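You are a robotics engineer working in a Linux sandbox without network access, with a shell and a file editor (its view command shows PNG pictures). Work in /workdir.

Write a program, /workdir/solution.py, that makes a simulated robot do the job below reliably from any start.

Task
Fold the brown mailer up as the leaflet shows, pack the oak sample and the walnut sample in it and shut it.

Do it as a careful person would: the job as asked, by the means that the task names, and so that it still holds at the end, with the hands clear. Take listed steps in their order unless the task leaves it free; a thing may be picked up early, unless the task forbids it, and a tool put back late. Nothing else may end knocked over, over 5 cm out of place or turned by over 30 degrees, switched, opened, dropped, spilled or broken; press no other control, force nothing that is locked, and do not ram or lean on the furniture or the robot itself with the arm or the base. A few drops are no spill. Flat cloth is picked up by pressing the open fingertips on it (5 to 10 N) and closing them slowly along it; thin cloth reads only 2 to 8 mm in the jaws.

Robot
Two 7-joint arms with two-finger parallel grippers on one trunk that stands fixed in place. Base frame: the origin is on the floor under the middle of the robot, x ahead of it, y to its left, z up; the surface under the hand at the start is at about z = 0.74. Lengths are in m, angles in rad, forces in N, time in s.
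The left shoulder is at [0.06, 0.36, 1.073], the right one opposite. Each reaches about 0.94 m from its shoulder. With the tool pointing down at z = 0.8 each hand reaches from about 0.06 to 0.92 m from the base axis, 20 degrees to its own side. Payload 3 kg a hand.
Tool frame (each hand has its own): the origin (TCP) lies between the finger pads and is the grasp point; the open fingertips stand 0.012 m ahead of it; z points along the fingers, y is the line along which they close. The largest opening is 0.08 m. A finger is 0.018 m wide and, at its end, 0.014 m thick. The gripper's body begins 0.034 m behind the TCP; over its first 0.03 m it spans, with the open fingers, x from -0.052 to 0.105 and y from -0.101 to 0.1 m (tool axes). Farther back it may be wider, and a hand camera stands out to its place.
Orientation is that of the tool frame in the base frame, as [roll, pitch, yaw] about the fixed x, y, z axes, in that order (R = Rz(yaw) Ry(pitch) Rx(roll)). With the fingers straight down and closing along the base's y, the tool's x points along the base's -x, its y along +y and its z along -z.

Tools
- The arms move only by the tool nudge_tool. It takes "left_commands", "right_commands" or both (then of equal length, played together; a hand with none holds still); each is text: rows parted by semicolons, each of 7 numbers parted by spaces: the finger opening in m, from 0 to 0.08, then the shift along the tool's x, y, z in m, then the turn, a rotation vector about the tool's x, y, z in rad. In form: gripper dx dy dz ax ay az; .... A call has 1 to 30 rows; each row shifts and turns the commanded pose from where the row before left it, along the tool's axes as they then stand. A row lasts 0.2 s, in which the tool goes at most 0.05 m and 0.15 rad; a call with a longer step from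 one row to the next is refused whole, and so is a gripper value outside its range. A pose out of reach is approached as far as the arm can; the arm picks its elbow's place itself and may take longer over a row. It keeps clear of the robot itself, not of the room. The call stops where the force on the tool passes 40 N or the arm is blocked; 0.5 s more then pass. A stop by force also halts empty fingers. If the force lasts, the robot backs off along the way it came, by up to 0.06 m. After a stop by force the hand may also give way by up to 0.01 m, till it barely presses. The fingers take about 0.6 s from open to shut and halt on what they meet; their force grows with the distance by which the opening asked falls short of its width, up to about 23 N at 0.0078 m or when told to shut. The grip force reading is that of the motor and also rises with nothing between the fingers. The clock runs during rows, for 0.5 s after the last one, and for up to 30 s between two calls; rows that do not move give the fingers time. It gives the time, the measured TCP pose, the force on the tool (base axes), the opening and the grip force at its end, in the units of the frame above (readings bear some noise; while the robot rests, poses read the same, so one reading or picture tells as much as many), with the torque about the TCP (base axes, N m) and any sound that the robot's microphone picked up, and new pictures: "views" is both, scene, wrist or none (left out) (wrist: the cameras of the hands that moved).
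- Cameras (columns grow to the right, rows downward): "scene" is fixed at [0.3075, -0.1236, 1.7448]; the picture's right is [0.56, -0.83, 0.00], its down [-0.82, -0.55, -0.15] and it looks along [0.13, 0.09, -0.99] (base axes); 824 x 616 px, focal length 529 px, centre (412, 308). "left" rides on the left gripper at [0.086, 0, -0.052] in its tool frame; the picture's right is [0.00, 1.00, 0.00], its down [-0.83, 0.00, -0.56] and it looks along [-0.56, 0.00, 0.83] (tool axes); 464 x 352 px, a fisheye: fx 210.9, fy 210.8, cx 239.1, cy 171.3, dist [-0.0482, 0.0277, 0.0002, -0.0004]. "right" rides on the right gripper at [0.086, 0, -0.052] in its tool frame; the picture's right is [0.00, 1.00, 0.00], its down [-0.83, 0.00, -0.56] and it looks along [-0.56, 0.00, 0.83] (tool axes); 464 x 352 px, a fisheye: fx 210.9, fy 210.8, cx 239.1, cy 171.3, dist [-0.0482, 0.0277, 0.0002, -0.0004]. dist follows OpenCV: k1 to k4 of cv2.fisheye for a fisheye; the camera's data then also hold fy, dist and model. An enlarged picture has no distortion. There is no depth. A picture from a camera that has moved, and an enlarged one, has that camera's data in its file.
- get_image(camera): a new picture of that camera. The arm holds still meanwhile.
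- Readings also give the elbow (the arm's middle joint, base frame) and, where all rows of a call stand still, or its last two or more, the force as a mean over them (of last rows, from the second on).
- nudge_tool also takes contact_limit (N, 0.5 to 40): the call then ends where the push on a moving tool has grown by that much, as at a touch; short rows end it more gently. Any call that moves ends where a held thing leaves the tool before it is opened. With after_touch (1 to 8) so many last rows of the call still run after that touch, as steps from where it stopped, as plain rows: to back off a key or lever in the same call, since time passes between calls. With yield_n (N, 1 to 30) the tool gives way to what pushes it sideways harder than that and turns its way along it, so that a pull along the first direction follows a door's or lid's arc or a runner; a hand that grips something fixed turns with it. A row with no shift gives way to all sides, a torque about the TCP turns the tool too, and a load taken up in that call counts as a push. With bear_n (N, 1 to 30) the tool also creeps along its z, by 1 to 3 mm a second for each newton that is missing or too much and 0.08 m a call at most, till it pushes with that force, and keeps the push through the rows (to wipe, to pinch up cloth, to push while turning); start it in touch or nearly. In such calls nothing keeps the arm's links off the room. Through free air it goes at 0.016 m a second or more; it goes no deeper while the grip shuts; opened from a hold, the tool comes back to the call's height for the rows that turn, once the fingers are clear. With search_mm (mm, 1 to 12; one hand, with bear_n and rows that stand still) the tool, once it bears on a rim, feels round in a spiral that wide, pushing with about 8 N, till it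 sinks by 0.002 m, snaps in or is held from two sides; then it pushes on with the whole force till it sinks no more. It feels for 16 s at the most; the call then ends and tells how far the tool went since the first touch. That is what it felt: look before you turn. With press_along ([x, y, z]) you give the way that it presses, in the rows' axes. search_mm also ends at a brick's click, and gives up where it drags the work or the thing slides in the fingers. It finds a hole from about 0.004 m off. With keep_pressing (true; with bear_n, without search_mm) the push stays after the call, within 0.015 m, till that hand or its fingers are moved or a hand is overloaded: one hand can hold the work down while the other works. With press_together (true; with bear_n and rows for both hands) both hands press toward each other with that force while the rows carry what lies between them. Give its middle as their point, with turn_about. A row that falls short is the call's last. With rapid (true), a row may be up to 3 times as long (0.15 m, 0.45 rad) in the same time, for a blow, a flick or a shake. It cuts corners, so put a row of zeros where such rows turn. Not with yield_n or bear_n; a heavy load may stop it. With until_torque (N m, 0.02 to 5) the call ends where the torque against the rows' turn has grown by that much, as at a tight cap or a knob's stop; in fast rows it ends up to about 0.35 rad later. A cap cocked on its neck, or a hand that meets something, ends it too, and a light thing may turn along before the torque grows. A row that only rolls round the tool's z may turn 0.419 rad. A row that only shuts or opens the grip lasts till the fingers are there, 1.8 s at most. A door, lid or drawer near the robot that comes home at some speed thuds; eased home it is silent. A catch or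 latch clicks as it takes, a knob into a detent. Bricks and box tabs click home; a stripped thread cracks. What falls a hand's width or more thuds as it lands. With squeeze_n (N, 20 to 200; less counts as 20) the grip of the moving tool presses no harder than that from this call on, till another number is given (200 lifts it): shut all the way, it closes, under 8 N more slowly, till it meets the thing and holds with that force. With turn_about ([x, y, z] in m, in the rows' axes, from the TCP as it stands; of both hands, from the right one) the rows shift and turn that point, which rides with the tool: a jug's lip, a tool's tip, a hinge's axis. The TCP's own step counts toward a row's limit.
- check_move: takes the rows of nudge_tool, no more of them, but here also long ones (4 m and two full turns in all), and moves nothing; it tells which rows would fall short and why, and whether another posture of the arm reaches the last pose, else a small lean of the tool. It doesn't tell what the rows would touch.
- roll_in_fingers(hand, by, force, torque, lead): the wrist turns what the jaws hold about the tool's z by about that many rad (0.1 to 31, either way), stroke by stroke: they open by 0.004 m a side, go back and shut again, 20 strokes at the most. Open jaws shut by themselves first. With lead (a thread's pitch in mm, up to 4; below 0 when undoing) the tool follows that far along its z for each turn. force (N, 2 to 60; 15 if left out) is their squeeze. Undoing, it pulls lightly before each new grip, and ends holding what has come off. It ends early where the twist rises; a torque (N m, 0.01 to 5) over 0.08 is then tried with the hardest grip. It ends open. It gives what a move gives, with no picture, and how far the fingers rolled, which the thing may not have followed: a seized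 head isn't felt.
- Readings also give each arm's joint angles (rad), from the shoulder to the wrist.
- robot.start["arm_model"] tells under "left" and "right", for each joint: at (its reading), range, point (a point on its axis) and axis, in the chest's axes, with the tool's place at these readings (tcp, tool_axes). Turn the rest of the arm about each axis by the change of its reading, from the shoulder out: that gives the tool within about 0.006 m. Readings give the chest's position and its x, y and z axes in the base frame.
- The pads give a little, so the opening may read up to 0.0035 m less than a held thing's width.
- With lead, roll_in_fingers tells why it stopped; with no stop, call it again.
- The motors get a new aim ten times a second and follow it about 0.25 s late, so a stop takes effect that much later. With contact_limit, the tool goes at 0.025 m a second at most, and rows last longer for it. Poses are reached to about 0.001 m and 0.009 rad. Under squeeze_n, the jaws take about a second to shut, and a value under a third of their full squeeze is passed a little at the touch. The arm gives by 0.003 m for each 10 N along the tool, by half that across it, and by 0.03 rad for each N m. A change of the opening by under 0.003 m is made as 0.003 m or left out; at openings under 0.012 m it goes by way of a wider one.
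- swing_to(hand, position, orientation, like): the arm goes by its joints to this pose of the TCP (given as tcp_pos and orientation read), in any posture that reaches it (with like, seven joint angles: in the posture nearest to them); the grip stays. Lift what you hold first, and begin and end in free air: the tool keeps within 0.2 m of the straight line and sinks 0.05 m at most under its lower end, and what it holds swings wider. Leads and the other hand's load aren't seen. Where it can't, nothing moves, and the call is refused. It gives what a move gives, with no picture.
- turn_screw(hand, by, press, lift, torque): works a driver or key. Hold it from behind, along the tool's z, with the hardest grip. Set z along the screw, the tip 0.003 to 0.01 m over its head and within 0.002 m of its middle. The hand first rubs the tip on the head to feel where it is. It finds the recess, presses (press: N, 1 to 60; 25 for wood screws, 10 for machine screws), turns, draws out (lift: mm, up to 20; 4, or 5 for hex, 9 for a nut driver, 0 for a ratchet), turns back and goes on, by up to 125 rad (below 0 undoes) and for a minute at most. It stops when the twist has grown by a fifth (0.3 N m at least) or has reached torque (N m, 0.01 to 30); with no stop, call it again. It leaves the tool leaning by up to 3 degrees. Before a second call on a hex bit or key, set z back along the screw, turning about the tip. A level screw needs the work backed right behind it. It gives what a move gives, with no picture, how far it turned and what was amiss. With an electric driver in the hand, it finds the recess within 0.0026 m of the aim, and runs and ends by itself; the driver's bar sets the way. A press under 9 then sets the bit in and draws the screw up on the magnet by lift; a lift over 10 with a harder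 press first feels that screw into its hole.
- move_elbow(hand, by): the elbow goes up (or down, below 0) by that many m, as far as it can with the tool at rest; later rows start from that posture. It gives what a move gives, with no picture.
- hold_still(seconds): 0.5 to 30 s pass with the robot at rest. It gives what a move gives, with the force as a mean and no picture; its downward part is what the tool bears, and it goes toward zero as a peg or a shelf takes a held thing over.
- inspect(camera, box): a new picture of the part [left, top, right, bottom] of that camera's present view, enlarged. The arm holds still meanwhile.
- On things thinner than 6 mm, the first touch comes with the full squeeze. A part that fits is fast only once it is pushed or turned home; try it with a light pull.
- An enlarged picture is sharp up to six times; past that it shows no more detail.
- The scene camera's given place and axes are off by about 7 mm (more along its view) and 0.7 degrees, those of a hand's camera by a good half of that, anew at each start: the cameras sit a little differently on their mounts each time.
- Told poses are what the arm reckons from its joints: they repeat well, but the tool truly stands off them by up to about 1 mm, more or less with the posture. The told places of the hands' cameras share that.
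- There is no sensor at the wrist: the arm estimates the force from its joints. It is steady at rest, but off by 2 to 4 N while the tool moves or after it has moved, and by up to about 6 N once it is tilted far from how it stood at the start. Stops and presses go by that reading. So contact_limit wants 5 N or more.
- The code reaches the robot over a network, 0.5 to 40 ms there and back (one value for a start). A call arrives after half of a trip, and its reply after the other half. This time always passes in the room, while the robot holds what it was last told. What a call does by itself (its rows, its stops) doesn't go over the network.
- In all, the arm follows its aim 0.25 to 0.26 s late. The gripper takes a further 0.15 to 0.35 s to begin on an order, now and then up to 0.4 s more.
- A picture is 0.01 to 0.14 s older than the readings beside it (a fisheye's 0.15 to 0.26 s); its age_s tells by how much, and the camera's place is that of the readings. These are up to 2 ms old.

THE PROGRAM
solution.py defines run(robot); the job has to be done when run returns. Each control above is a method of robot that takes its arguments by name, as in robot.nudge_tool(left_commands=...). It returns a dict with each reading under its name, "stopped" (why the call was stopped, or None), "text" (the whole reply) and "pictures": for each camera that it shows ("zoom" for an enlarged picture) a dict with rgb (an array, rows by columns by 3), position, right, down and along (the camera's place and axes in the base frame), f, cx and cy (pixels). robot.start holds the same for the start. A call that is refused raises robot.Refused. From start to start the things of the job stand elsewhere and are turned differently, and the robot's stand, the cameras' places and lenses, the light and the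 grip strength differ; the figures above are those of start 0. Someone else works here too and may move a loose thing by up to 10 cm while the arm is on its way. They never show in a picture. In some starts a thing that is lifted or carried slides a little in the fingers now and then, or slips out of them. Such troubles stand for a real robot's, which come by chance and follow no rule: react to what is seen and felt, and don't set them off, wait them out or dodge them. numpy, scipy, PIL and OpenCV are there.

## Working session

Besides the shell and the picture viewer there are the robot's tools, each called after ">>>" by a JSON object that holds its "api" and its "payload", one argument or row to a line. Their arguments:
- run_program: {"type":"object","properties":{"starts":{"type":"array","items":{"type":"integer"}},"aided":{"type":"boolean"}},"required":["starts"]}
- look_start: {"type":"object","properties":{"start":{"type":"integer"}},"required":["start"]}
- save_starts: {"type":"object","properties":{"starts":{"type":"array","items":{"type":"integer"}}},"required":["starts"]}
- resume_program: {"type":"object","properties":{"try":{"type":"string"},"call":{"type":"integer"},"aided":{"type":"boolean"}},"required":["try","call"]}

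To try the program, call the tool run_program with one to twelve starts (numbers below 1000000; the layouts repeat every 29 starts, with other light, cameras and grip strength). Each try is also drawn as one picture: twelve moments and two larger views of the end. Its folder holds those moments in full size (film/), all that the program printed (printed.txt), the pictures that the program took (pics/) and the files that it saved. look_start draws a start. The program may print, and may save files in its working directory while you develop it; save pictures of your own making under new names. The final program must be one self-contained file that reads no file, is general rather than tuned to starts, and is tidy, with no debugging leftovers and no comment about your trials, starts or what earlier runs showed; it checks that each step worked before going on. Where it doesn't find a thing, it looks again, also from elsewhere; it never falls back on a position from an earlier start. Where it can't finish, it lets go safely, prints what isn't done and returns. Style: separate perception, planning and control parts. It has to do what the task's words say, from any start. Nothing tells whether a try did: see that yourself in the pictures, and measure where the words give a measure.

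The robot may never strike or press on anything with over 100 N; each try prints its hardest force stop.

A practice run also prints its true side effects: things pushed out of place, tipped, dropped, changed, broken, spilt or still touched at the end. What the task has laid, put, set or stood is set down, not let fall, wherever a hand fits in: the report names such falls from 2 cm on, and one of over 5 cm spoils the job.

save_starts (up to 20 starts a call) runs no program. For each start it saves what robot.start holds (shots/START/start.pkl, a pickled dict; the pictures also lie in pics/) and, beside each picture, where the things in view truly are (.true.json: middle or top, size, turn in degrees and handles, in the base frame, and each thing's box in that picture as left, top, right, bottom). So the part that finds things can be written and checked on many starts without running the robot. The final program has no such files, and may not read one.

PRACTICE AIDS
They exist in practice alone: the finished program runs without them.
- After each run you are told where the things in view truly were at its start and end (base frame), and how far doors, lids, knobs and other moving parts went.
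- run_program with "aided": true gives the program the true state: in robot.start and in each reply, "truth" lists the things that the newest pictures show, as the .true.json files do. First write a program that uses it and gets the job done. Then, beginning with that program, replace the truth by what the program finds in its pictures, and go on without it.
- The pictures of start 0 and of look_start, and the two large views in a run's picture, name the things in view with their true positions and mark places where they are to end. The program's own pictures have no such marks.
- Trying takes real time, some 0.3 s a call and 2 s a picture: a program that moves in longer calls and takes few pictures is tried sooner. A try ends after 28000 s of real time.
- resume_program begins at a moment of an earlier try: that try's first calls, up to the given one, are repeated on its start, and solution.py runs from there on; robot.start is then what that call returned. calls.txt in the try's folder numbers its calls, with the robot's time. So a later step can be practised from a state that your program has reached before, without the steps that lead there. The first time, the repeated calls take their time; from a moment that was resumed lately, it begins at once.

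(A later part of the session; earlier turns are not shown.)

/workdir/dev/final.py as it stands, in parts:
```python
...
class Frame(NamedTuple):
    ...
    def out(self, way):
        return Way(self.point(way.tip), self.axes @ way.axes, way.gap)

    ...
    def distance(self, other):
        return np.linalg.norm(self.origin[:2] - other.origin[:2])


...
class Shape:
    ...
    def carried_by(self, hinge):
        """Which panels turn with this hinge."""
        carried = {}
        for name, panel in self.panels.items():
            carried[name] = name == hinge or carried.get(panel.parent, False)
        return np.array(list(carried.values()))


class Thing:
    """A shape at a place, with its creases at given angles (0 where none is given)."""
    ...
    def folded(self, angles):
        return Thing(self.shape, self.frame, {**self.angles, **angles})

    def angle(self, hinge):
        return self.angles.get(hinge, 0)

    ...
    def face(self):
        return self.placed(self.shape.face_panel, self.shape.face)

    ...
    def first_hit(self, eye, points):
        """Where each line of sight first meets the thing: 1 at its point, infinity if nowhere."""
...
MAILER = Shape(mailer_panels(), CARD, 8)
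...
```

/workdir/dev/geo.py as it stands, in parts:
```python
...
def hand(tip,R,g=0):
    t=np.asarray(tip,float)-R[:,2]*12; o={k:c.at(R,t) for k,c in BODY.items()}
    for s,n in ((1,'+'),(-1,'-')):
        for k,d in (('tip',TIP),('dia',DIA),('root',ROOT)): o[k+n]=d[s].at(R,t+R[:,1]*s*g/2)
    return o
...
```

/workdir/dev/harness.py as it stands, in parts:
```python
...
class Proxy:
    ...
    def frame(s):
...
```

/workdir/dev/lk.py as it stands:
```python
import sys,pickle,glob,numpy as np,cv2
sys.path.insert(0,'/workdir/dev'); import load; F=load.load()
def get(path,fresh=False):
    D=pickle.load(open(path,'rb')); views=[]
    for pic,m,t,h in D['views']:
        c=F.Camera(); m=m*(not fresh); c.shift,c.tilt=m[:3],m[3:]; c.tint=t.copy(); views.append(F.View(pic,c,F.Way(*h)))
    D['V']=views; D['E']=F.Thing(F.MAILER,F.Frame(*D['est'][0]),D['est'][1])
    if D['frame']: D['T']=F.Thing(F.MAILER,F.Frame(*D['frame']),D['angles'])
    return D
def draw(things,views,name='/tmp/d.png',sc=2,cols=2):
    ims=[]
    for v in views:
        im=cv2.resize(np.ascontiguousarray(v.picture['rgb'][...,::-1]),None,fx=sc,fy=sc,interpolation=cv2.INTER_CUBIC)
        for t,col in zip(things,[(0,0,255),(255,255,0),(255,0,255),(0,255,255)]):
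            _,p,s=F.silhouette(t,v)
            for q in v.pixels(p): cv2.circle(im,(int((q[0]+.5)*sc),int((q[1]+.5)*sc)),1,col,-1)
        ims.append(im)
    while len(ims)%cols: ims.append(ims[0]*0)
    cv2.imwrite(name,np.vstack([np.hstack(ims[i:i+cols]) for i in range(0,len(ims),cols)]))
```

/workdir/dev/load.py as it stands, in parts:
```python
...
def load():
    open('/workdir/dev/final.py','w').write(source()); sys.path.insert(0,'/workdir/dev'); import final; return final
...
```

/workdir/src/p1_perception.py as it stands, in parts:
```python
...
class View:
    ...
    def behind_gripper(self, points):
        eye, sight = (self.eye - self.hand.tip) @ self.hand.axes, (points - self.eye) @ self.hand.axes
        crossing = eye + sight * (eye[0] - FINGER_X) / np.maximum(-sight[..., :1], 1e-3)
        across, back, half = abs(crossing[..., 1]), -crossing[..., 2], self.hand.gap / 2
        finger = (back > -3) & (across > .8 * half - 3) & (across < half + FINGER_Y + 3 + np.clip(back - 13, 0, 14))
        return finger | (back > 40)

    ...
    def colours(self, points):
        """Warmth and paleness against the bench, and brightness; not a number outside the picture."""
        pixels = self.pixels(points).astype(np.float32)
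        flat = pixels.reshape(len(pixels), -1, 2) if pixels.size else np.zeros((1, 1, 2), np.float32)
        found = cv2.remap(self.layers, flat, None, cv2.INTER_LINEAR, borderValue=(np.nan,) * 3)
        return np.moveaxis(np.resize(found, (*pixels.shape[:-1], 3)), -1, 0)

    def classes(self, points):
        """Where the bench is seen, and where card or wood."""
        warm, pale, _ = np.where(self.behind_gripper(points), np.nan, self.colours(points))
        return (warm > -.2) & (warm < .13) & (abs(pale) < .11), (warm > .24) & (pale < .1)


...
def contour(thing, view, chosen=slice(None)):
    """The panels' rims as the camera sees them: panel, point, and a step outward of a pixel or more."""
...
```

>>> {"api": "resume_program", "payload": {
  "try": "088_start11",
  "call": 123,
  "aided": true
}}

```text
start 11: the program ran to its end; ended at 926 s after 415 calls; force stops 0; side effects: none; picture: runs/090_start11/film.png
truly, at the start (base frame, m): brown mailer middle [0.595, 0.181, 0.741], turned 25.0 degrees; oak sample middle [0.459, -0.056, 0.748], turned -164.0 degrees; brown mailer inside top [0.594, 0.184, 0.743], turned 25.0 degrees; walnut sample middle [0.655, -0.041, 0.748], turned -11.0 degrees; end bracket middle [0.575, -0.288, 0.757], turned 5.0 degrees; brown mailer left front ear middle [0.528, 0.054, 0.741], turned to -0.0 degrees (shut 90.0, open 0.0); brown mailer lid middle [0.522, 0.337, 0.741], turned to -0.0 degrees (shut 90.0, open 0.0); chain link middle [0.463, -0.375, 0.757], turned 0.0 degrees; brown mailer back wall middle [0.558, 0.26, 0.741], turned to -0.0 degrees (shut 90.0, open 0.0); brown mailer right lid wing middle [0.616, 0.382, 0.741], turned to 0.0 degrees (shut 90.0, open 0.0); brown mailer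 tuck flap middle [0.487, 0.411, 0.741], turned to -0.0 degrees (shut 90.0, open 0.0); brown mailer right back ear middle [0.663, 0.307, 0.741], turned to 0.0 degrees (shut 90.0, open 0.0); brown mailer left lid wing middle [0.427, 0.293, 0.741], turned to 0.0 degrees (shut 90.0, open 0.0); brown mailer left back ear middle [0.455, 0.209, 0.741], turned to 0.0 degrees (shut 90.0, open 0.0); brown mailer left inner wall middle [0.422, 0.099, 0.741], turned to 0.0 degrees (shut 90.0, open 0.0); brown mailer left wall top middle [0.452, 0.114, 0.741], turned to 0.0 degrees (shut 90.0, open 0.0)
truly, at the end (base frame, m): brown mailer right wall top middle [0.514, -0.033, 0.803], turned to 79.7 degrees (shut 90.0, open 0.0); brown mailer right lid wing middle [0.515, -0.025, 0.778], turned to 89.0 degrees (shut 90.0, open 0.0); brown mailer right outer wall middle [0.514, -0.036, 0.772], turned to 89.6 degrees (shut 90.0, open 0.0); brown mailer right inner wall middle [0.514, -0.029, 0.774], turned to 99.6 degrees (shut 90.0, open 0.0); brown mailer left wall top middle [0.518, 0.148, 0.803], turned to 80.3 degrees (shut 90.0, open 0.0); brown mailer lid middle [0.516, 0.057, 0.8], turned to 91.3 degrees (shut 90.0, open 0.0); brown mailer left outer wall middle [0.518, 0.151, 0.772], turned to 89.6 degrees (shut 90.0, open 0.0); brown mailer front wall middle [0.459, 0.059, 0.772], turned to 89.3 degrees (shut 90.0, open 0.0); brown mailer left inner wall middle [0.518, 0.144, 0.774], turned to 98.9 degrees (shut 90.0, open 0.0); brown mailer tuck flap middle [0.462, 0.059, 0.771], turned to 88.3 degrees (shut 90.0, open 0.0); mailer leaflet middle [0.931, 0.155, 0.873], turned -90.0 degrees; brown mailer back wall middle [0.572, 0.056, 0.772], turned to 91.1 degrees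 (shut 90.0, open 0.0); end bracket middle [0.575, -0.288, 0.757], turned 5.0 degrees; chain link middle [0.463, -0.375, 0.757], turned 0.0 degrees
truly, parts that move: brown mailer left front ear turns from 90 (shut) to 0 (open) degrees: -0 at the start, -9.8 to 143 on the way, 89.5 at the end; brown mailer lid turns from 90 (shut) to 0 (open) degrees: -0 at the start, -0 to 91.3 on the way, 91.3 at the end; brown mailer back wall turns from 90 (shut) to 0 (open) degrees: -0 at the start, -0 to 142.5 on the way, 91.1 at the end; brown mailer right lid wing turns from 90 (shut) to 0 (open) degrees: 0 at the start, 0 to 151.1 on the way, 89 at the end; brown mailer tuck flap turns from 90 (shut) to 0 (open) degrees: -0 at the start, -19.4 to 115.3 on the way, 88.3 at the end; brown mailer right back ear turns from 90 (shut) to 0 (open) degrees: 0 at the start, -13.4 to 141.5 on the way, 89.5 at the end; brown mailer left lid wing turns from 90 (shut) to 0 (open) degrees: 0 at the start, -0.1 to 151.9 on the way, 89 at the end; brown mailer left back ear turns from 90 (shut) to 0 (open) degrees: 0 at the start, -13.4 to 142.9 on the way, 89.5 at the end
moved
   follow 405 True sup 0.94 err [-1.3 -0.1 -0.1] 0.2
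   follow 414 True sup 0.96 err [-2.2 -0.1 -0.1] 0.2
   sample 418 True sup 0.90 oak [2.3 0.9] 0.4
   sample 418 False sup 0.26 wal [159.  404.3] 0.3
   sample 418 True sup 0.84 wal [1.4 0.9] 0.5
   sample 422 True sup 0.88 wal [ 1.8 -0.7] 0.7
   sample 425 True sup 0.85 wal [ 1.7 -0.6] 0.8
   sample 428 True sup 0.85 wal [1.4 0.2] 0.6
   follow 436 True sup 0.95 err [-0.6 -0.5 -0.1] 0.5
   follow 445 True sup 0.97 err [-0.3  0.  -0.1] 0.4
   follow 445 True sup 0.97 err [-0.3  0.  -0.1] 0.4
pack the first sample n445 t751 real1691 True at [514.2  58.9 -92.2] err [-0.3  0.  -0.1] 0.4 | bw=91 fw=90 lbe=90 lfe=90 liw=99 low=90 lwt=80 lid=11 rbe=90 rfe=90 riw=100 row=90 rwt=80 rw=1 tf=2
   sample 449 True sup 0.94 oak [2.1 0.8] 0.3
   sample 453 True sup 0.88 oak [1.9 0.3] 0.2
   sample 456 True sup 0.88 oak [1.6 0.2] 0.2
   sample 459 True sup 0.87 oak [1.5 0.5] -0.1
   follow 467 True sup 0.95 err [-0.5 -0.4 -0.1] 0.5
   follow 476 True sup 0.96 err [-0.8 -0.1 -0.1] 0.5
   follow 476 True sup 0.96 err [-0.8 -0.1 -0.1] 0.5
pack the second sample n476 t783 real1740 True at [514.7  59.  -92. ] err [-0.8 -0.1 -0.1] 0.5 | bw=91 fw=90 lbe=90 lfe=90 liw=99 low=90 lwt=80 lid=11 rbe=90 rfe=90 riw=100 row=90 rwt=80 rw=1 tf=2
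   follow 482 True sup 0.89 err [ 0.4 -0.7 -0.1] 0.0
   follow 496 True sup 0.94 err [ 0.1  0.3 -0.1] -0.1
   read right wing 88 true 88.4 
   follow 496 True sup 0.94 err [ 0.1  0.3 -0.1] -0.1
fold the right wing n496 t828 real1872 True at [516.3  58.2 -92.5] err [ 0.1  0.3 -0.1] -0.1 | bw=90 fw=89 lbe=90 lfe=90 liw=99 low=90 lwt=80 lid=9 rbe=90 rfe=90 riw=100 row=90 rwt=80 rw=88 tf=2
   follow 502 True sup 0.83 err [-0.  -0.  -0.1] 0.5
   follow 516 True sup 0.96 err [-3.   0.1 -0.1] 0.4
   read left wing 87 true 86.9 
   follow 516 True sup 0.96 err [-3.   0.1 -0.1] 0.4
fold the left wing n516 t874 real2005 True at [518.3  61.3 -92. ] err [-3.   0.1 -0.1] 0.4 | bw=90 fw=89 lbe=90 lfe=90 liw=99 low=90 lwt=80 lw=87 lid=8 rbe=90 rfe=90 riw=100 row=90 rwt=80 rw=88 tf=2
   follow 522 True sup 0.91 err [-0.5  0.1 -0.1] -0.1
   follow 538 True sup 0.96 err [-1.1 -1.5 -0.1] 0.2
   read lid 91 true 91.3 
   follow 538 True sup 0.96 err [-1.1 -1.5 -0.1] 0.2
shut the lid n538 t926 real2105 True at [514.4  58.6 -91.1] err [-1.1 -1.5 -0.1] 0.2 | bw=91 fw=89 lbe=90 lfe=90 liw=99 low=90 lwt=80 lw=89 lid=91 rbe=90 rfe=90 riw=100 row=90 rwt=80 rw=89 tf=88
The samples are packed and the mailer is shut.
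```

```bash
cd /workdir; cut -c1-200 runs/090_start11/printed.txt | head -60
```

```text
   follow 130 True sup 0.82 err [-0.  -0.6 -0.1] -0.1
   follow 146 True sup 0.97 err [-1.9 -0.2 -0.1] 0.2
   read front wall 82 true 82.2 
   follow 146 True sup 0.97 err [-1.8 -0.2 -0.1] 0.2
fold the front wall n146 t216 real111 True at [480.7 143.2 -86.3] err [-1.8 -0.2 -0.1] 0.2 | fw=82
   follow 152 True sup 0.90 err [-0.1  0.8 -0.1] 0.2
   follow 163 True sup 0.97 err [-0.2  0.5 -0.1] 0.3
   read tuck flap 17 true 17.2 
   follow 163 True sup 0.97 err [-0.2  0.5 -0.1] 0.3
raise the tuck flap's edge n163 t244 real168 True at [483.4 140.2 -85.7] err [-0.2  0.5 -0.1] 0.3 | fw=82 tf=17
   follow 169 True sup 0.90 err [-0.2  0.2 -0.1] 0.1
   follow 189 True sup 0.84 err [-1.3  1.1 -0.1] 0.3
   read back wall 85 true 84.4 (old)
   follow 189 True sup 0.84 err [-1.3  1.1 -0.1] 0.3
fold the back wall n189 t310 real354 True at [483.2 141.4 -85.7] err [-1.3  1.1 -0.1] 0.3 | bw=84 fw=82 lid=12 tf=2
   follow 194 True sup 0.78 err [-1.2 -0.  -0.1] 0.2
   follow 203 True sup 0.77 err [-1.4 -0.2 -0.1] 0.1
   follow 209 True sup 0.77 err [ 0.3  0.3 -0.1] 0.4
   follow 223 True sup 0.72 err [ 0.6 -1.1 -0.1] 0.8
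   read right back ear 83 true 82.8 
   read right front ear 84 true 83.7 
   follow 223 True sup 0.72 err [ 0.6 -1.1 -0.1] 0.8
fold the right ears n223 t382 real524 True at [518.7  58.4 -91.4] err [ 0.6 -1.1 -0.1] 0.8 | bw=77 fw=80 lid=11 rbe=83 rfe=84 tf=2
   follow 229 True sup 0.74 err [-0.2 -0.  -0.1] 0.2
   follow 243 True sup 0.72 err [-1.1  0.2 -0.1] 0.0
   read left back ear 83 true 83.1 
   read left front ear 84 true 83.6 
   follow 243 True sup 0.72 err [-1.1  0.2 -0.1] 0.0
fold the left ears n243 t430 real641 True at [519.8  60.3 -92.3] err [-1.1  0.2 -0.1] 0.0 | bw=77 fw=83 lbe=83 lfe=84 lid=11 rbe=83 rfe=84 tf=2
   follow 249 True sup 0.72 err [ 1.1  1.4 -0.1] 0.3
   read right outer wall 71 true 70.8 
Could not roll the right wall in: the tabs did not click
   read right outer wall 90 true 89.6 
   read right wall top 78 true 78.3 
   read right inner wall 101 true 100.9 
   follow 297 True sup 0.83 err [ 1.2  0.7 -0.1] 0.0
   read right outer wall 90 true 89.6 
   note 323 heard: click, click
   follow 332 True sup 0.96 err [-0.3 -1.8 -0.1] 0.1
   follow 332 True sup 0.96 err [-0.3 -1.8 -0.1] 0.1
roll the right wall in n332 t597 real1300 True at [524.3  61.1 -91.2] err [-0.3 -1.8 -0.1] 0.1 | bw=88 fw=89 lbe=83 lfe=84 lid=9 rbe=90 rfe=90 riw=100 row=90 rwt=80 rw=1 tf=2
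   follow 338 True sup 0.88 err [-2.8  0.6 -0.1] 0.2
   read left outer wall 70 true 69.8 
   note 360 heard: click, click
   follow 369 True sup 0.84 err [-2.9  0.2 -0.1] 0.2
   follow 369 True sup 0.84 err [-2.9  0.2 -0.1] 0.2
roll the left wall in n369 t665 real1535 True at [526.6  64.6 -90.7] err [-2.9  0.2 -0.1] 0.2 | bw=89 fw=89 lbe=90 lfe=90 liw=99 low=90 lwt=80 lid=8 rbe=90 rfe=90 riw=100 row=90 rwt=80 rw=1 tf=1
   sample 374 True sup 0.94 oak [2.2 1. ] 0.2
   sample 374 True sup 0.73 wal [2.4 1.8] -0.3
   sample 378 True sup 0.87 wal [ 2.  -0.7] 0.6
   sample 381 True sup 0.86 wal [ 1.8 -0.6] 0.9
   sample 384 True sup 0.85 wal [1.3 0.2] 0.7
   follow 392 True sup 0.94 err [ 0.4 -0.2 -0.1] 0.5
Could not pack the first sample: the mailer has moved
   follow 405 True sup 0.94 err [-1.3 -0.1 -0.1] 0.2
   follow 414 True sup 0.96 err [-2.2 -0.1 -0.1] 0.2
   sample 418 True sup 0.90 oak [2.3 0.9] 0.4
   sample 418 False sup 0.26 wal [159.  404.3] 0.3
   sample 418 True sup 0.84 wal [1.4 0.9] 0.5
   sample 422 True sup 0.88 wal [ 1.8 -0.7] 0.7
```

```bash
cd /workdir; sed -n '244,332p' runs/090_start11/calls.txt | awk '{printf "%s:%s:%s ", $1,$2,substr($4,1,5)}'; echo; python3 - <<'EOF'
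import pickle,glob
for f in sorted(glob.glob('runs/090_start11/look_*.pkl')):
    D=pickle.load(open(f,'rb'))
    if 240<D['n']<410: print(D['n'],len(D['views']),' '.join('%s=%.1f'%(''.join(w[0] for w in k.split()),a) for k,a in sorted(D['fresh'].items()) if abs(a)>1),D['frame'] and (D['frame'][0][:2].round(1),round(D['frame'][1],1)))
EOF
grep -n -A32 "def side" dev/stages.py | head -70
```

```text
244:434.4:swing 245:437.8:swing 246:439.9:nudge 247:441.0:hold_ 248:441.0:get_i 249:441.0:get_i 250:443.6:nudge 251:445.3:nudge 252:446.4:nudge 253:447.9:nudge 254:449.4:nudge 255:451.6:nudge 256:453.7:nudge 257:455.4:nudge 258:456.9:nudge 259:461.4:nudge 260:465.5:nudge 261:470.2:nudge 262:473.3:nudge 263:474.4:hold_ 264:474.4:get_i 265:476.1:nudge 266:477.4:nudge 267:479.3:nudge 268:481.2:nudge 269:482.7:nudge 270:483.6:nudge 271:484.5:nudge 272:485.4:nudge 273:486.4:nudge 274:489.9:hold_ 275:493.4:hold_ 276:496.9:hold_ 277:497.6:nudge 278:501.1:hold_ 279:504.6:hold_ 280:505.7:nudge 281:508.7:nudge 282:509.8:nudge 283:511.1:nudge 284:513.7:nudge 285:515.7:nudge 286:518.4:nudge 287:521.4:swing 288:523.4:swing 289:524.4:hold_ 290:524.4:get_i 291:524.5:get_i 292:525.8:swing 293:529.3:swing 294:531.5:nudge 295:532.5:hold_ 296:532.5:get_i 297:532.6:get_i 298:534.4:nudge 299:536.1:nudge 300:537.2:nudge 301:538.7:nudge 302:540.2:nudge 303:542.3:nudge 304:544.4:nudge 305:546.1:nudge 306:547.6:nudge 307:552.1:nudge 308:556.3:nudge 309:561.0:nudge 310:564.1:nudge 311:565.1:hold_ 312:565.1:get_i 313:566.9:nudge 314:568.1:nudge 315:570.1:nudge 316:571.8:nudge 317:573.3:nudge 318:574.2:nudge 319:575.1:nudge 320:576.0:nudge 321:576.9:nudge 322:580.4:hold_ 323:583.9:hold_ 324:585.0:nudge 325:587.2:nudge 326:588.3:nudge 327:590.9:nudge 328:592.8:nudge 329:596.2:nudge 330:597.2:hold_ 331:597.2:get_i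 332:597.3:get_i 
243 2 lbe=83.1 lfe=83.6 l=10.6 rbe=82.8 rfe=83.7 tf=2.2 (array([519.6,  59.2]), np.float64(-92.4))
249 2 bw=76.8 fw=79.1 lbe=83.1 lfe=83.6 l=10.6 rfe=83.7 tf=2.2 (array([519.7,  59.4]), np.float64(-92.4))
264 1 bw=83.0 fw=89.0 lbe=83.0 lfe=83.5 rbe=85.7 rfe=87.8 riw=10.6 row=70.8 rwt=57.3 (array([523.,  61.]), np.float64(-91.9))
291 2 lfe=83.5 l=10.5 rbe=89.5 rfe=89.5 riw=100.9 row=89.6 rwt=78.3 tf=2.2 (array([523.1,  59.8]), np.float64(-92.0))
297 2 bw=85.3 fw=88.6 lbe=83.0 lfe=83.5 l=10.5 rfe=89.5 tf=2.2 (array([523.2,  59.9]), np.float64(-91.9))
312 1 bw=87.8 fw=88.8 lbe=82.9 lfe=83.5 l=12.4 rbe=89.5 rfe=89.5 riw=100.9 row=89.6 rwt=78.3 (array([525.4,  60. ]), np.float64(-91.7))
332 2 lbe=82.9 lfe=83.5 l=8.6 rbe=89.5 rfe=89.5 riw=99.6 row=89.6 rwt=79.6 rw=1.4 tf=1.6 (array([526.1,  60.7]), np.float64(-91.4))
338 2 fw=88.7 lbe=82.9 lfe=83.5 l=8.6 rbe=89.5 rfe=89.5 riw=99.6 row=89.6 rwt=79.6 rw=1.4 (array([526.2,  60.7]), np.float64(-91.3))
349 1 bw=87.9 fw=89.5 lbe=87.3 lfe=87.9 liw=12.5 low=69.8 lwt=57.6 rbe=89.5 rfe=89.5 riw=99.6 row=89.6 rwt=79.6 (array([525.8,  61.2]), np.float64(-90.6))
369 2 lbe=89.5 lfe=89.5 liw=99.0 low=89.6 lwt=80.2 l=7.9 rfe=89.5 riw=99.6 row=89.6 rwt=79.6 rw=1.3 tf=1.4 (array([526.3,  61.7]), np.float64(-90.9))
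374 2 lfe=89.5 low=89.6 lwt=80.2 l=7.9 rbe=89.5 rfe=89.5 riw=99.6 row=89.6 rwt=79.6 rw=1.3 tf=1.4 (array([526.3,  61.7]), np.float64(-90.9))
378 1 bw=89.1 lbe=89.5 lwt=80.2 l=7.9 rbe=89.5 rfe=89.5 riw=99.6 row=89.6 rwt=79.6 rw=1.3 tf=1.4 (array([526.2,  61.7]), np.float64(-90.7))
381 1 bw=89.3 lbe=89.5 liw=99.0 l=10.6 rbe=89.5 rfe=89.5 riw=99.6 row=89.6 rwt=79.6 rw=1.3 tf=1.5 (array([526.2,  61.7]), np.float64(-90.7))
384 1 bw=90.0 lbe=89.5 liw=99.0 l=13.2 rbe=89.5 rfe=89.5 riw=99.6 row=89.6 rwt=79.6 rw=1.3 tf=1.7 (array([521.2,  62.2]), np.float64(-92.5))
392 2 bw=90.9 fw=89.4 l=12.1 rbe=89.5 rfe=89.5 riw=99.6 row=89.6 rwt=79.7 rw=1.5 tf=1.7 (array([471.7,  54.9]), np.float64(-125.8))
399 2 bw=90.9 lfe=89.5 lwt=80.3 l=12.1 rbe=89.5 rfe=89.5 riw=99.6 row=89.6 rwt=79.7 rw=1.5 tf=1.7 (array([471.6,  54.9]), np.float64(-125.8))
405 2 bw=90.9 fw=89.4 lfe=89.5 liw=99.0 lwt=80.3 l=12.1 rbe=89.5 rfe=89.5 riw=99.6 row=89.6 rwt=79.7 rw=1.5 tf=1.7 (array([471.7,  54.9]), np.float64(-125.8))
137:    def sidewall(s,side,first,turn=.8):
138-        c='lr'[side>0]; K=(c+'ow',c+'wt',c+'iw',c+'fe',c+'be','fw','bw'); h=('left','right')[side>0]
139-        H=mirror(wall_grip(45,a=89,z=37,tilt=22,g=30)); w0=side_first(0,-8); ax=-H[1][:,2]
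140-        s.enter(side,hold=off(H,*(ax*50-Y*45)),work=up(lid_nudge(115),45) if first else up(w0,9),turn=turn)
141-        s.do(side,hold=[off(H,*(ax*38-Y*6)),H],step=.015); H=grip(H,0); s.do(side,hold=[H]*4)
142-        if first:
143-            s.do(side,hold=[up(H,-2),up(H,-5)],work=[lid_nudge(115),lid_nudge(80)],step=.02); s.do(side,work=[lid_nudge(42)],step=.008,views='wrist'); s.st('nudge',*K,'lid')
144-            s.do(side,work=[lid_nudge(60),off(lid_nudge(70),0,0,45),off(lid_nudge(70),170,0,45),off(w0,0,0,150),up(w0,30),up(w0,9)],views='wrist'); s.st('nudged',*K,'lid'); H=up(H,-5); H=up(H,0)
145-        s.do(side,hold=None if first else [up(H,-2),up(H,-5)],work=[up(w0,2),up(w0,-.8)],step=.002)
146-        s.do(side,work=[up(side_first(0,6),-.8)],step=.003); s.st('pre',*K)
147-        s.do(side,work=[side_first(b,np.interp(b,(0,15,50),(6,6,2))) for b in rng(0,56,3)],step=.004,views='wrist'); s.st('56',*K)
148-        s.do(side,work=[side_first(b,1) for b in rng(50,26,6)]+[side_first(22,-10),side_lift(0,14)],step=.006,views='wrist'); s.st('rel',*K); s.need(s.A[c+'wt']+s.A[c+'iw']>14,'lip')
149-        s.do(side,work=[side_lift(a) for a in rng(0,40,3)],step=.007,views='wrist'); s.st('40',*K)
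150-        s.do(side,work=[side_lift(a) for a in rng(44,90,4)],step=.012,views='wrist'); s.st('90',*K); s.need(s.A[c+'ow']>70,'lift')
151-        s.do(side,work=[side_push(91,b,0,np.interp(b,(40,90),(18,6)),0) for b in rng(50,90,10)],step=.01,views='wrist'); s.st('flat',*K)
152-        s.do(side,work=[straddle(z,48,60) for z in (58,50)],step=.006,views='wrist'); s.st('z50',*K)
153-        s.do(side,work=[straddle(z,96-g,g) for z,g in ((46,50),(40,50),(35,44),(30,44),(26,38),(22,38))],step=.006,views='wrist'); s.st('z22',*K)
154-        s.do(side,work=[straddle(22,95-g,g) for g in (30,30,22,22,14,14)])
155-        s.do(side,work=[straddle(23,90,0)]*5,views='wrist'); s.st('shut',*K); print(s.g.r[h+'_gripper_width'])
156-        s.seat(side)
157-    def seat(s,side):
158-        c='lr'[side>0]; K=(c+'ow',c+'wt',c+'iw','fw','bw'); h=('left','right')[side>0]; hh=('left','right')[side<0]; z=23; n=0; f0=s.g.force(h)[2]
159-        for i in range(10):
160-            f=s.g.force(h)[2]-f0
161-            if f<26 and z>4: z-=min(3,(30-f)/3); s.do(side,work=[straddle(z,90,0)],step=.002,views='wrist')
162-            else: s.hold(3)
163-            n+=s.g.r['text'].count('click'); s.st('z%.0f/%d'%(z,n),*K,h=h)
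164-            if n>=2: break
165-        s.need(n>=2,'click')
166-        s.do(side,work=[straddle(21,90,0)],step=.004); s.do(side,work=[straddle(21,75,30)]*4); s.g.sync(h)
167-        s.do(side,work=[straddle(120,75,30)],views='wrist'); s.st('open',*K)
168-        s.let_go(hh); s.st('end',*K); s.look()
169-    def sample(s,name,u,h='right'):
```

View /workdir/runs/090_start11/film.png

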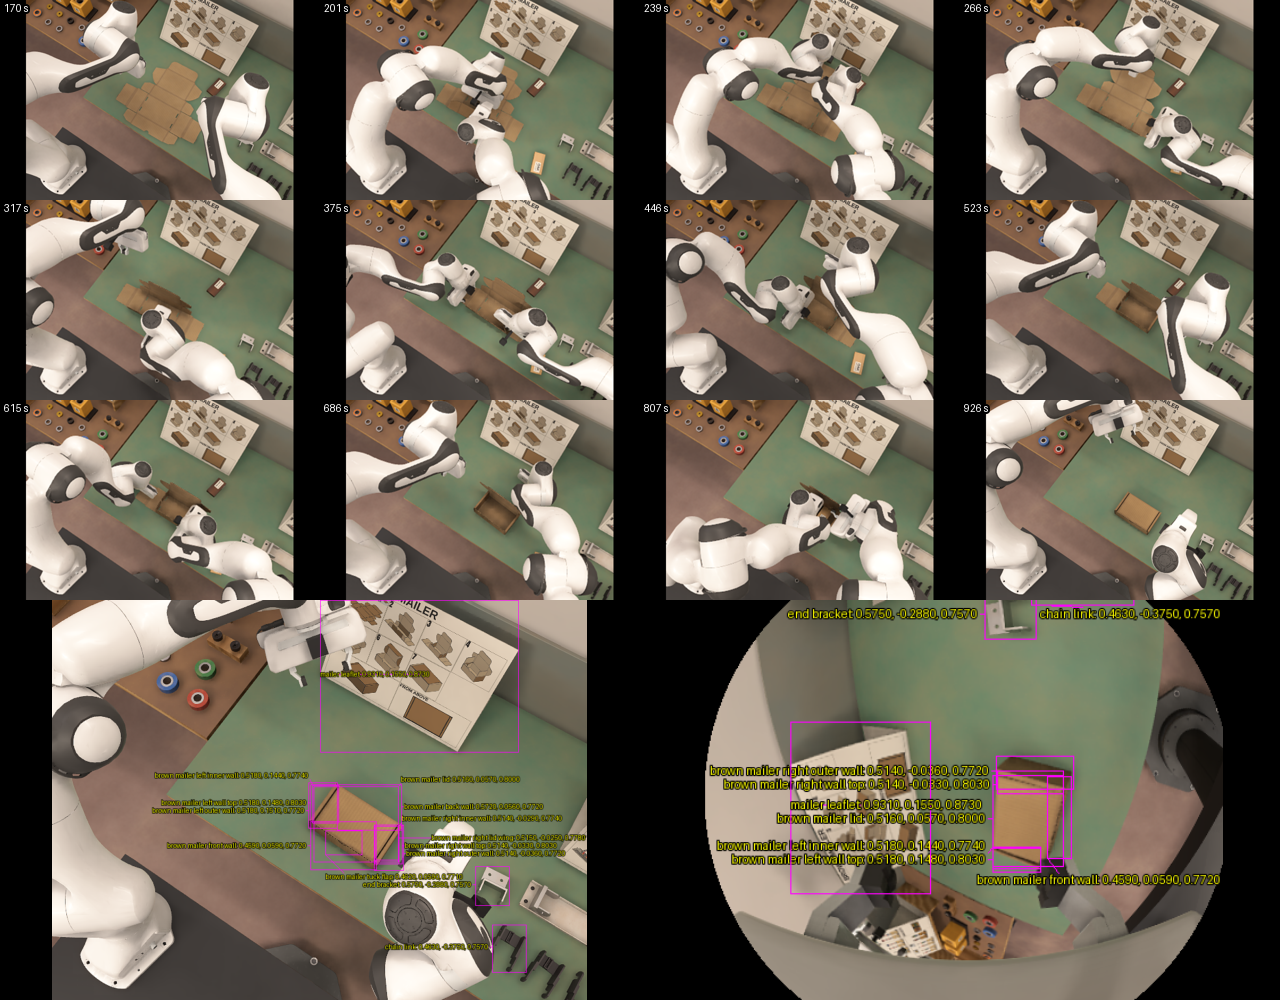

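```bash
cd /workdir; grep -l -E "^ *z[0-9]+/[0-9]" runs/*/printed.txt | tail -8 | while read f; do echo $f; grep -E "^ *z[0-9]+/[0-9]" $f | cut -c1-170 | head -16; done; sed -n '355,362p' runs/090_start11/calls.txt
```

```text
runs/061_start0/printed.txt
z20/0 t280 r[90 -2 22] F[ 2 -4 7] row=90 rwt=63 riw=116 fw=89 bw=82 @[0 2] -1/0
z17/0 t281 r[90 -2 22] F[ 4 -6 13] row=90 rwt=63 riw=116 fw=89 bw=82 @[0 2] 0/0
z14/0 t282 r[90 -2 22] F[ 7 -8 21] row=90 rwt=63 riw=116 fw=88 bw=82 @[0 2] 0/0
z11/0 t283 r[90 -2 22] F[ 7 -8 26] row=90 rwt=63 riw=116 fw=88 bw=82 @[0 2] 0/0
z9/0 t284 r[89 -1 21] F[ 8 -8 29] row=90 rwt=64 riw=116 fw=88 bw=82 @[0 2] 0/0
z9/0 t287 r[89 -1 20] F[ 7 -7 27] row=90 rwt=66 riw=114 fw=88 bw=82 @[-1 2] 0/0
z7/0 t288 r[89 -1 20] F[ 8 -8 32] row=90 rwt=66 riw=114 fw=88 bw=82 @[-1 2] 0/0
z7/0 t292 r[89 -1 20] F[ 6 -6 28] row=90 rwt=70 riw=110 fw=88 bw=82 @[-1 2] 0/0
z6/0 t292 r[89 0 19] F[ 9 -8 34] row=90 rwt=70 riw=110 fw=88 bw=82 @[-1 2] 0/0
z6/0 t296 r[89 0 19] F[ 7 -5 32] row=90 rwt=75 riw=105 fw=88 bw=83 @[-1 3] 0/0
z6/2 t299 r[88 0 18] F[ 5 -4 28] row=90 rwt=80 riw=101 fw=88 bw=83 @[-1 3] 0/0
runs/064_start0/printed.txt
z20/0 t383 l[-85 -3 23] F[11 0 10] low=90 lwt=40 liw=114 fw=88 bw=75 @[-4 0] 1/0
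z17/0 t384 l[-86 -2 22] F[ 9 -2 17] low=90 lwt=41 liw=116 fw=88 bw=76 @[-4 0] 1/0
z14/0 t385 l[-85 -2 22] F[ 7 -5 25] low=90 lwt=40 liw=115 fw=88 bw=76 @[-4 0] 1/0
z11/0 t386 l[-85 -2 22] F[ 5 -8 33] low=89 lwt=42 liw=114 fw=88 bw=77 @[-4 0] 1/0
z10/0 t387 l[-85 -2 22] F[ 5 -9 34] low=89 lwt=43 liw=113 fw=88 bw=77 @[-4 0] 1/0
z10/0 t390 l[-87 -2 21] F[ 4 -8 33] low=89 lwt=47 liw=112 fw=88 bw=78 @[-4 0] 1/0
z8/0 t392 l[-88 -2 21] F[ 3 -9 37] low=89 lwt=48 liw=113 fw=88 bw=79 @[-4 0] 1/0
z8/0 t395 l[-90 -1 21] F[-2 -8 37] low=90 lwt=53 liw=114 fw=88 bw=80 @[-4 0] 1/0
z8/0 t399 l[-92 -1 21] F[-5 -6 36] low=90 lwt=57 liw=118 fw=88 bw=81 @[-3 0] 1/0
z8/0 t402 l[-92 0 20] F[-8 -6 38] low=90 lwt=61 liw=119 fw=88 bw=82 @[-2 0] 1/0
z8/0 t406 l[-92 0 20] F[-7 -5 34] low=90 lwt=63 liw=117 fw=88 bw=82 @[-2 0] 1/0
z8/0 t409 l[-91 1 20] F[-7 -4 36] low=90 lwt=65 liw=115 fw=88 bw=82 @[-2 0] 1/0
z8/0 t413 l[-91 1 20] F[-7 -4 33] low=90 lwt=66 liw=113 fw=88 bw=82 @[-1 1] 1/0
z6/0 t413 l[-91 1 20] F[-6 -4 37] low=90 lwt=67 liw=113 fw=88 bw=82 @[-1 1] 1/0
z6/0 t417 l[-91 0 19] F[-5 -4 37] low=90 lwt=69 liw=111 fw=88 bw=82 @[-1 1] 1/0
z6/0 t420 l[-91 1 19] F[-5 -4 34] low=90 lwt=71 liw=109 fw=88 bw=83 @[-1 1] 1/0
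runs/067_start0/printed.txt
z20/0 t288 r[89 -8 23] F[-1 0 6] row=3 rwt=26 riw=-1 fw=90 bw=84 @[-1 -1] -0/0
z17/0 t289 r[88 -8 22] F[ 1 0 10] row=3 rwt=26 riw=-1 fw=90 bw=84 @[-1 -1] -0/0
z14/0 t290 r[88 -7 21] F[ 2 -2 15] row=3 rwt=26 riw=-1 fw=92 bw=84 @[-1 -1] -0/0
z11/0 t291 r[88 -7 20] F[ 4 -1 19] row=3 rwt=26 riw=-1 fw=92 bw=84 @[-1 -1] -0/0
z8/0 t292 r[88 -7 20] F[ 6 -5 28] row=3 rwt=26 riw=-1 fw=92 bw=84 @[-1 -1] 1/0
z8/0 t296 r[88 -7 20] F[ 6 -4 26] row=3 rwt=26 riw=-1 fw=92 bw=84 @[-1 -2] 1/0
z6/0 t296 r[88 -7 20] F[ 5 -3 28] row=3 rwt=26 riw=-1 fw=92 bw=84 @[-1 -2] 1/0
z6/0 t300 r[88 -7 20] F[ 5 -3 27] row=3 rwt=26 riw=-1 fw=92 bw=84 @[-1 -2] 1/0
z6/0 t303 r[87 -7 20] F[ 5 -3 27] row=3 rwt=26 riw=-1 fw=92 bw=84 @[-1 -2] 1/0
z6/0 t307 r[87 -7 20] F[ 4 -3 27] row=3 rwt=26 riw=-1 fw=92 bw=84 @[-1 -2] 1/0
runs/068_start0/printed.txt
z20/0 t298 r[90 -9 24] F[ 0 -5 10] row=90 rwt=70 riw=110 fw=89 bw=85 @[1 1] -0/0
z17/0 t299 r[90 -9 24] F[ 2 -7 17] row=90 rwt=71 riw=109 fw=88 bw=85 @[1 1] -0/0
z14/0 t300 r[90 -8 24] F[ 3 -9 23] row=90 rwt=74 riw=106 fw=88 bw=85 @[1 1] -0/0
z11/2 t301 r[90 -8 22] F[ 4 -8 28] row=90 rwt=81 riw=100 fw=88 bw=86 @[1 1] -0/0
z20/0 t358 l[-90 -9 23] F[-1 -1 11] low=90 lwt=77 liw=103 fw=89 bw=88 @[-1 1] 0/0
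z17/0 t359 l[-90 -9 23] F[-2 -3 19] low=90 lwt=78 liw=102 fw=89 bw=88 @[-1 1] 0/0
z14/2 t360 l[-90 -9 22] F[-2 -5 26] low=90 lwt=80 liw=100 fw=89 bw=89 @[-1 1] 0/0
355 644.1 s nudge_tool
356 645.0 s nudge_tool
357 645.9 s nudge_tool
358 646.8 s nudge_tool
359 650.3 s hold_still
360 651.0 s nudge_tool
361 652.1 s nudge_tool
362 655.4 s nudge_tool
```

```bash
cd /workdir; cat > src/p2_hinges.py <<'EOF'


def evidence(thing, view, panels):
    """How well these panels agree with the view: their rims should show as edges, their faces not as bench."""
    shape = thing.shape
    _, points, step = contour(thing, view, panels[shape.rim_panel])
    seen = (thing.first_hit(view.eye, points + step) > .97) & ~view.behind_gripper(points)
    warm, _, light = view.colours(points[seen, None] + np.arange(-3, 2.1)[:, None] * step[seen, None])
    contrast = np.hypot(2 * (warm[:, 2:] - warm[:, :-2]), light[:, 2:] - light[:, :-2]) @ np.array([.1, .3, .4, .2])
    on_bench = view.classes(thing.face()[panels[shape.face_panel]])[0]
    return np.nansum(np.minimum(contrast / .2, 1) - .45) - 1.5 * on_bench.sum()


def read_hinge(thing, views, hinge, angles):
    """The thing with this hinge at the one of the angles that agrees best with the views."""
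    panels = thing.shape.carried_by(hinge)
    return max((thing.folded({hinge: angle}) for angle in angles),
               key=lambda guess: sum(evidence(guess, view, panels) for view in views))
EOF
cat > dev/hin.py <<'EOF'
import sys,time; sys.path.insert(0,'/workdir/dev')
from lk import *
def data(run,lo=0,hi=9999):
    for f in sorted(glob.glob(f'/workdir/runs/{run}*/look_*.pkl')):
        if lo<=int(f[-7:-4])<=hi:
            D=get(f)
            if 'T' in D: D['T']=F.Thing(F.MAILER,D['E'].frame if D['E'].frame.distance(D['T'].frame)<2.5 else D['T'].frame,{k:a for k,a in D['angles'].items() if k in F.MAILER.panels}); yield D
if __name__=='__main__':
    H=['front wall','tuck flap','back wall','lid','right back ear','right front ear','left back ear','left front ear','right outer wall','left outer wall','right wing','left wing']
    rng=np.random.default_rng(0)
    for D in data(sys.argv[1],*map(int,sys.argv[2:4])):
        if len(D['V'])<2 and 'roll' not in D['step']: continue
        T=D['T']; out=[]; t0=time.time()
        for h in H:
            a=F.read_hinge(T,D['V'],h,np.arange(0,110,2)).angle(h); e=a-T.angle(h)
            if abs(e)>4: out.append('%s:%.0f/%.0f'%(''.join(w[0] for w in h.split()),a,T.angle(h)))
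        print(D['n'],D['step'][-12:],'z%.0f'%(D['V'][-1].hand.tip[2]-740),*out,'%.1fs'%(time.time()-t0))
EOF
python3 dev/hin.py 090
```

```text
130 e front wall z11 row:16/0 2.3s
146 e front wall z319 tf:6/0 lbe:10/0 lw:6/0 1.7s
152  flap's edge z15 row:34/0 1.5s
163  flap's edge z321 rfe:4/-1 lbe:6/0 1.6s
169 he back wall z15 rfe:52/-1 1.8s
189 he back wall z319 fw:100/82 2.2s
194 e right ears z84 rbe:4/-1 1.5s
203 e right ears z320 1.9s
209 e right ears z41 l:98/11 lbe:10/-1 1.8s
223 e right ears z319 1.9s
229 he left ears z15 l:104/11 rbe:88/83 rfe:96/84 row:108/0 1.6s
243 he left ears z320 1.8s
249 ight wall in z251 fw:74/79 lfe:88/84 row:100/0 1.7s
264 ight wall in z101 l:2/10 rbe:62/86 lbe:74/83 low:100/0 rw:10/0 lw:82/0 1.0s
291 ight wall in z340 fw:82/89 rbe:82/90 rfe:84/90 3.0s
297 ight wall in z251 rbe:76/90 rfe:74/90 lfe:88/84 2.1s
312 ight wall in z101 bw:82/88 l:0/12 low:100/0 lw:108/0 0.9s
332 ight wall in z319 rbe:82/90 rfe:78/90 1.8s
338 left wall in z84 l:72/9 rfe:82/90 lbe:68/83 low:90/0 rw:64/1 lw:36/0 1.9s
349 left wall in z99 l:18/9 rbe:106/90 rfe:102/90 lbe:60/87 lfe:94/88 rw:104/1 lw:16/0 0.9s
369 left wall in z316 rfe:94/90 lbe:84/90 lfe:84/90 lw:6/-0 2.1s
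374 first sample z340 fw:82/89 rbe:82/90 rfe:80/90 lfe:82/90 lw:4/-0 1.6s
392 first sample z41 rbe:74/90 rfe:72/90 lbe:80/90 lfe:82/90 low:84/90 1.6s
399 first sample z340 rbe:84/90 rfe:102/90 lbe:80/90 1.6s
405 first sample z84 tf:6/2 rbe:104/90 rfe:104/90 lbe:102/90 lfe:82/90 row:98/90 rw:64/2 lw:4/-0 1.6s
414 first sample z320 fw:84/90 rfe:94/90 lbe:82/90 lfe:84/90 lw:4/-0 1.6s
418 first sample z340 fw:84/90 rbe:82/90 rfe:80/90 lbe:100/90 1.6s
436 first sample z41 rfe:72/90 lbe:84/90 lfe:82/90 1.8s
445 first sample z320 rbe:82/90 rfe:80/90 lbe:102/90 1.7s
449 econd sample z340 fw:84/90 rbe:84/90 rfe:84/90 lfe:100/90 1.6s
467 econd sample z39 rfe:72/90 lbe:82/90 lfe:82/90 1.8s
476 econd sample z320 rbe:82/90 rfe:82/90 lbe:100/90 lfe:82/90 1.7s
482 e right wing z142 rbe:80/90 rfe:80/90 lbe:4/90 1.8s
496 e right wing z320 rbe:100/90 rfe:52/90 row:98/90 lw:4/-0 1.7s
502 he left wing z87 rbe:106/90 lbe:108/90 rw:8/88 1.6s
516 he left wing z315 lbe:84/90 lfe:84/90 1.6s
522 shut the lid z233 rbe:100/90 rfe:102/90 lbe:76/90 lfe:80/90 rw:96/88 lw:82/87 1.7s
538 shut the lid z319 tf:82/88 rw:68/89 lw:62/89 1.6s
```

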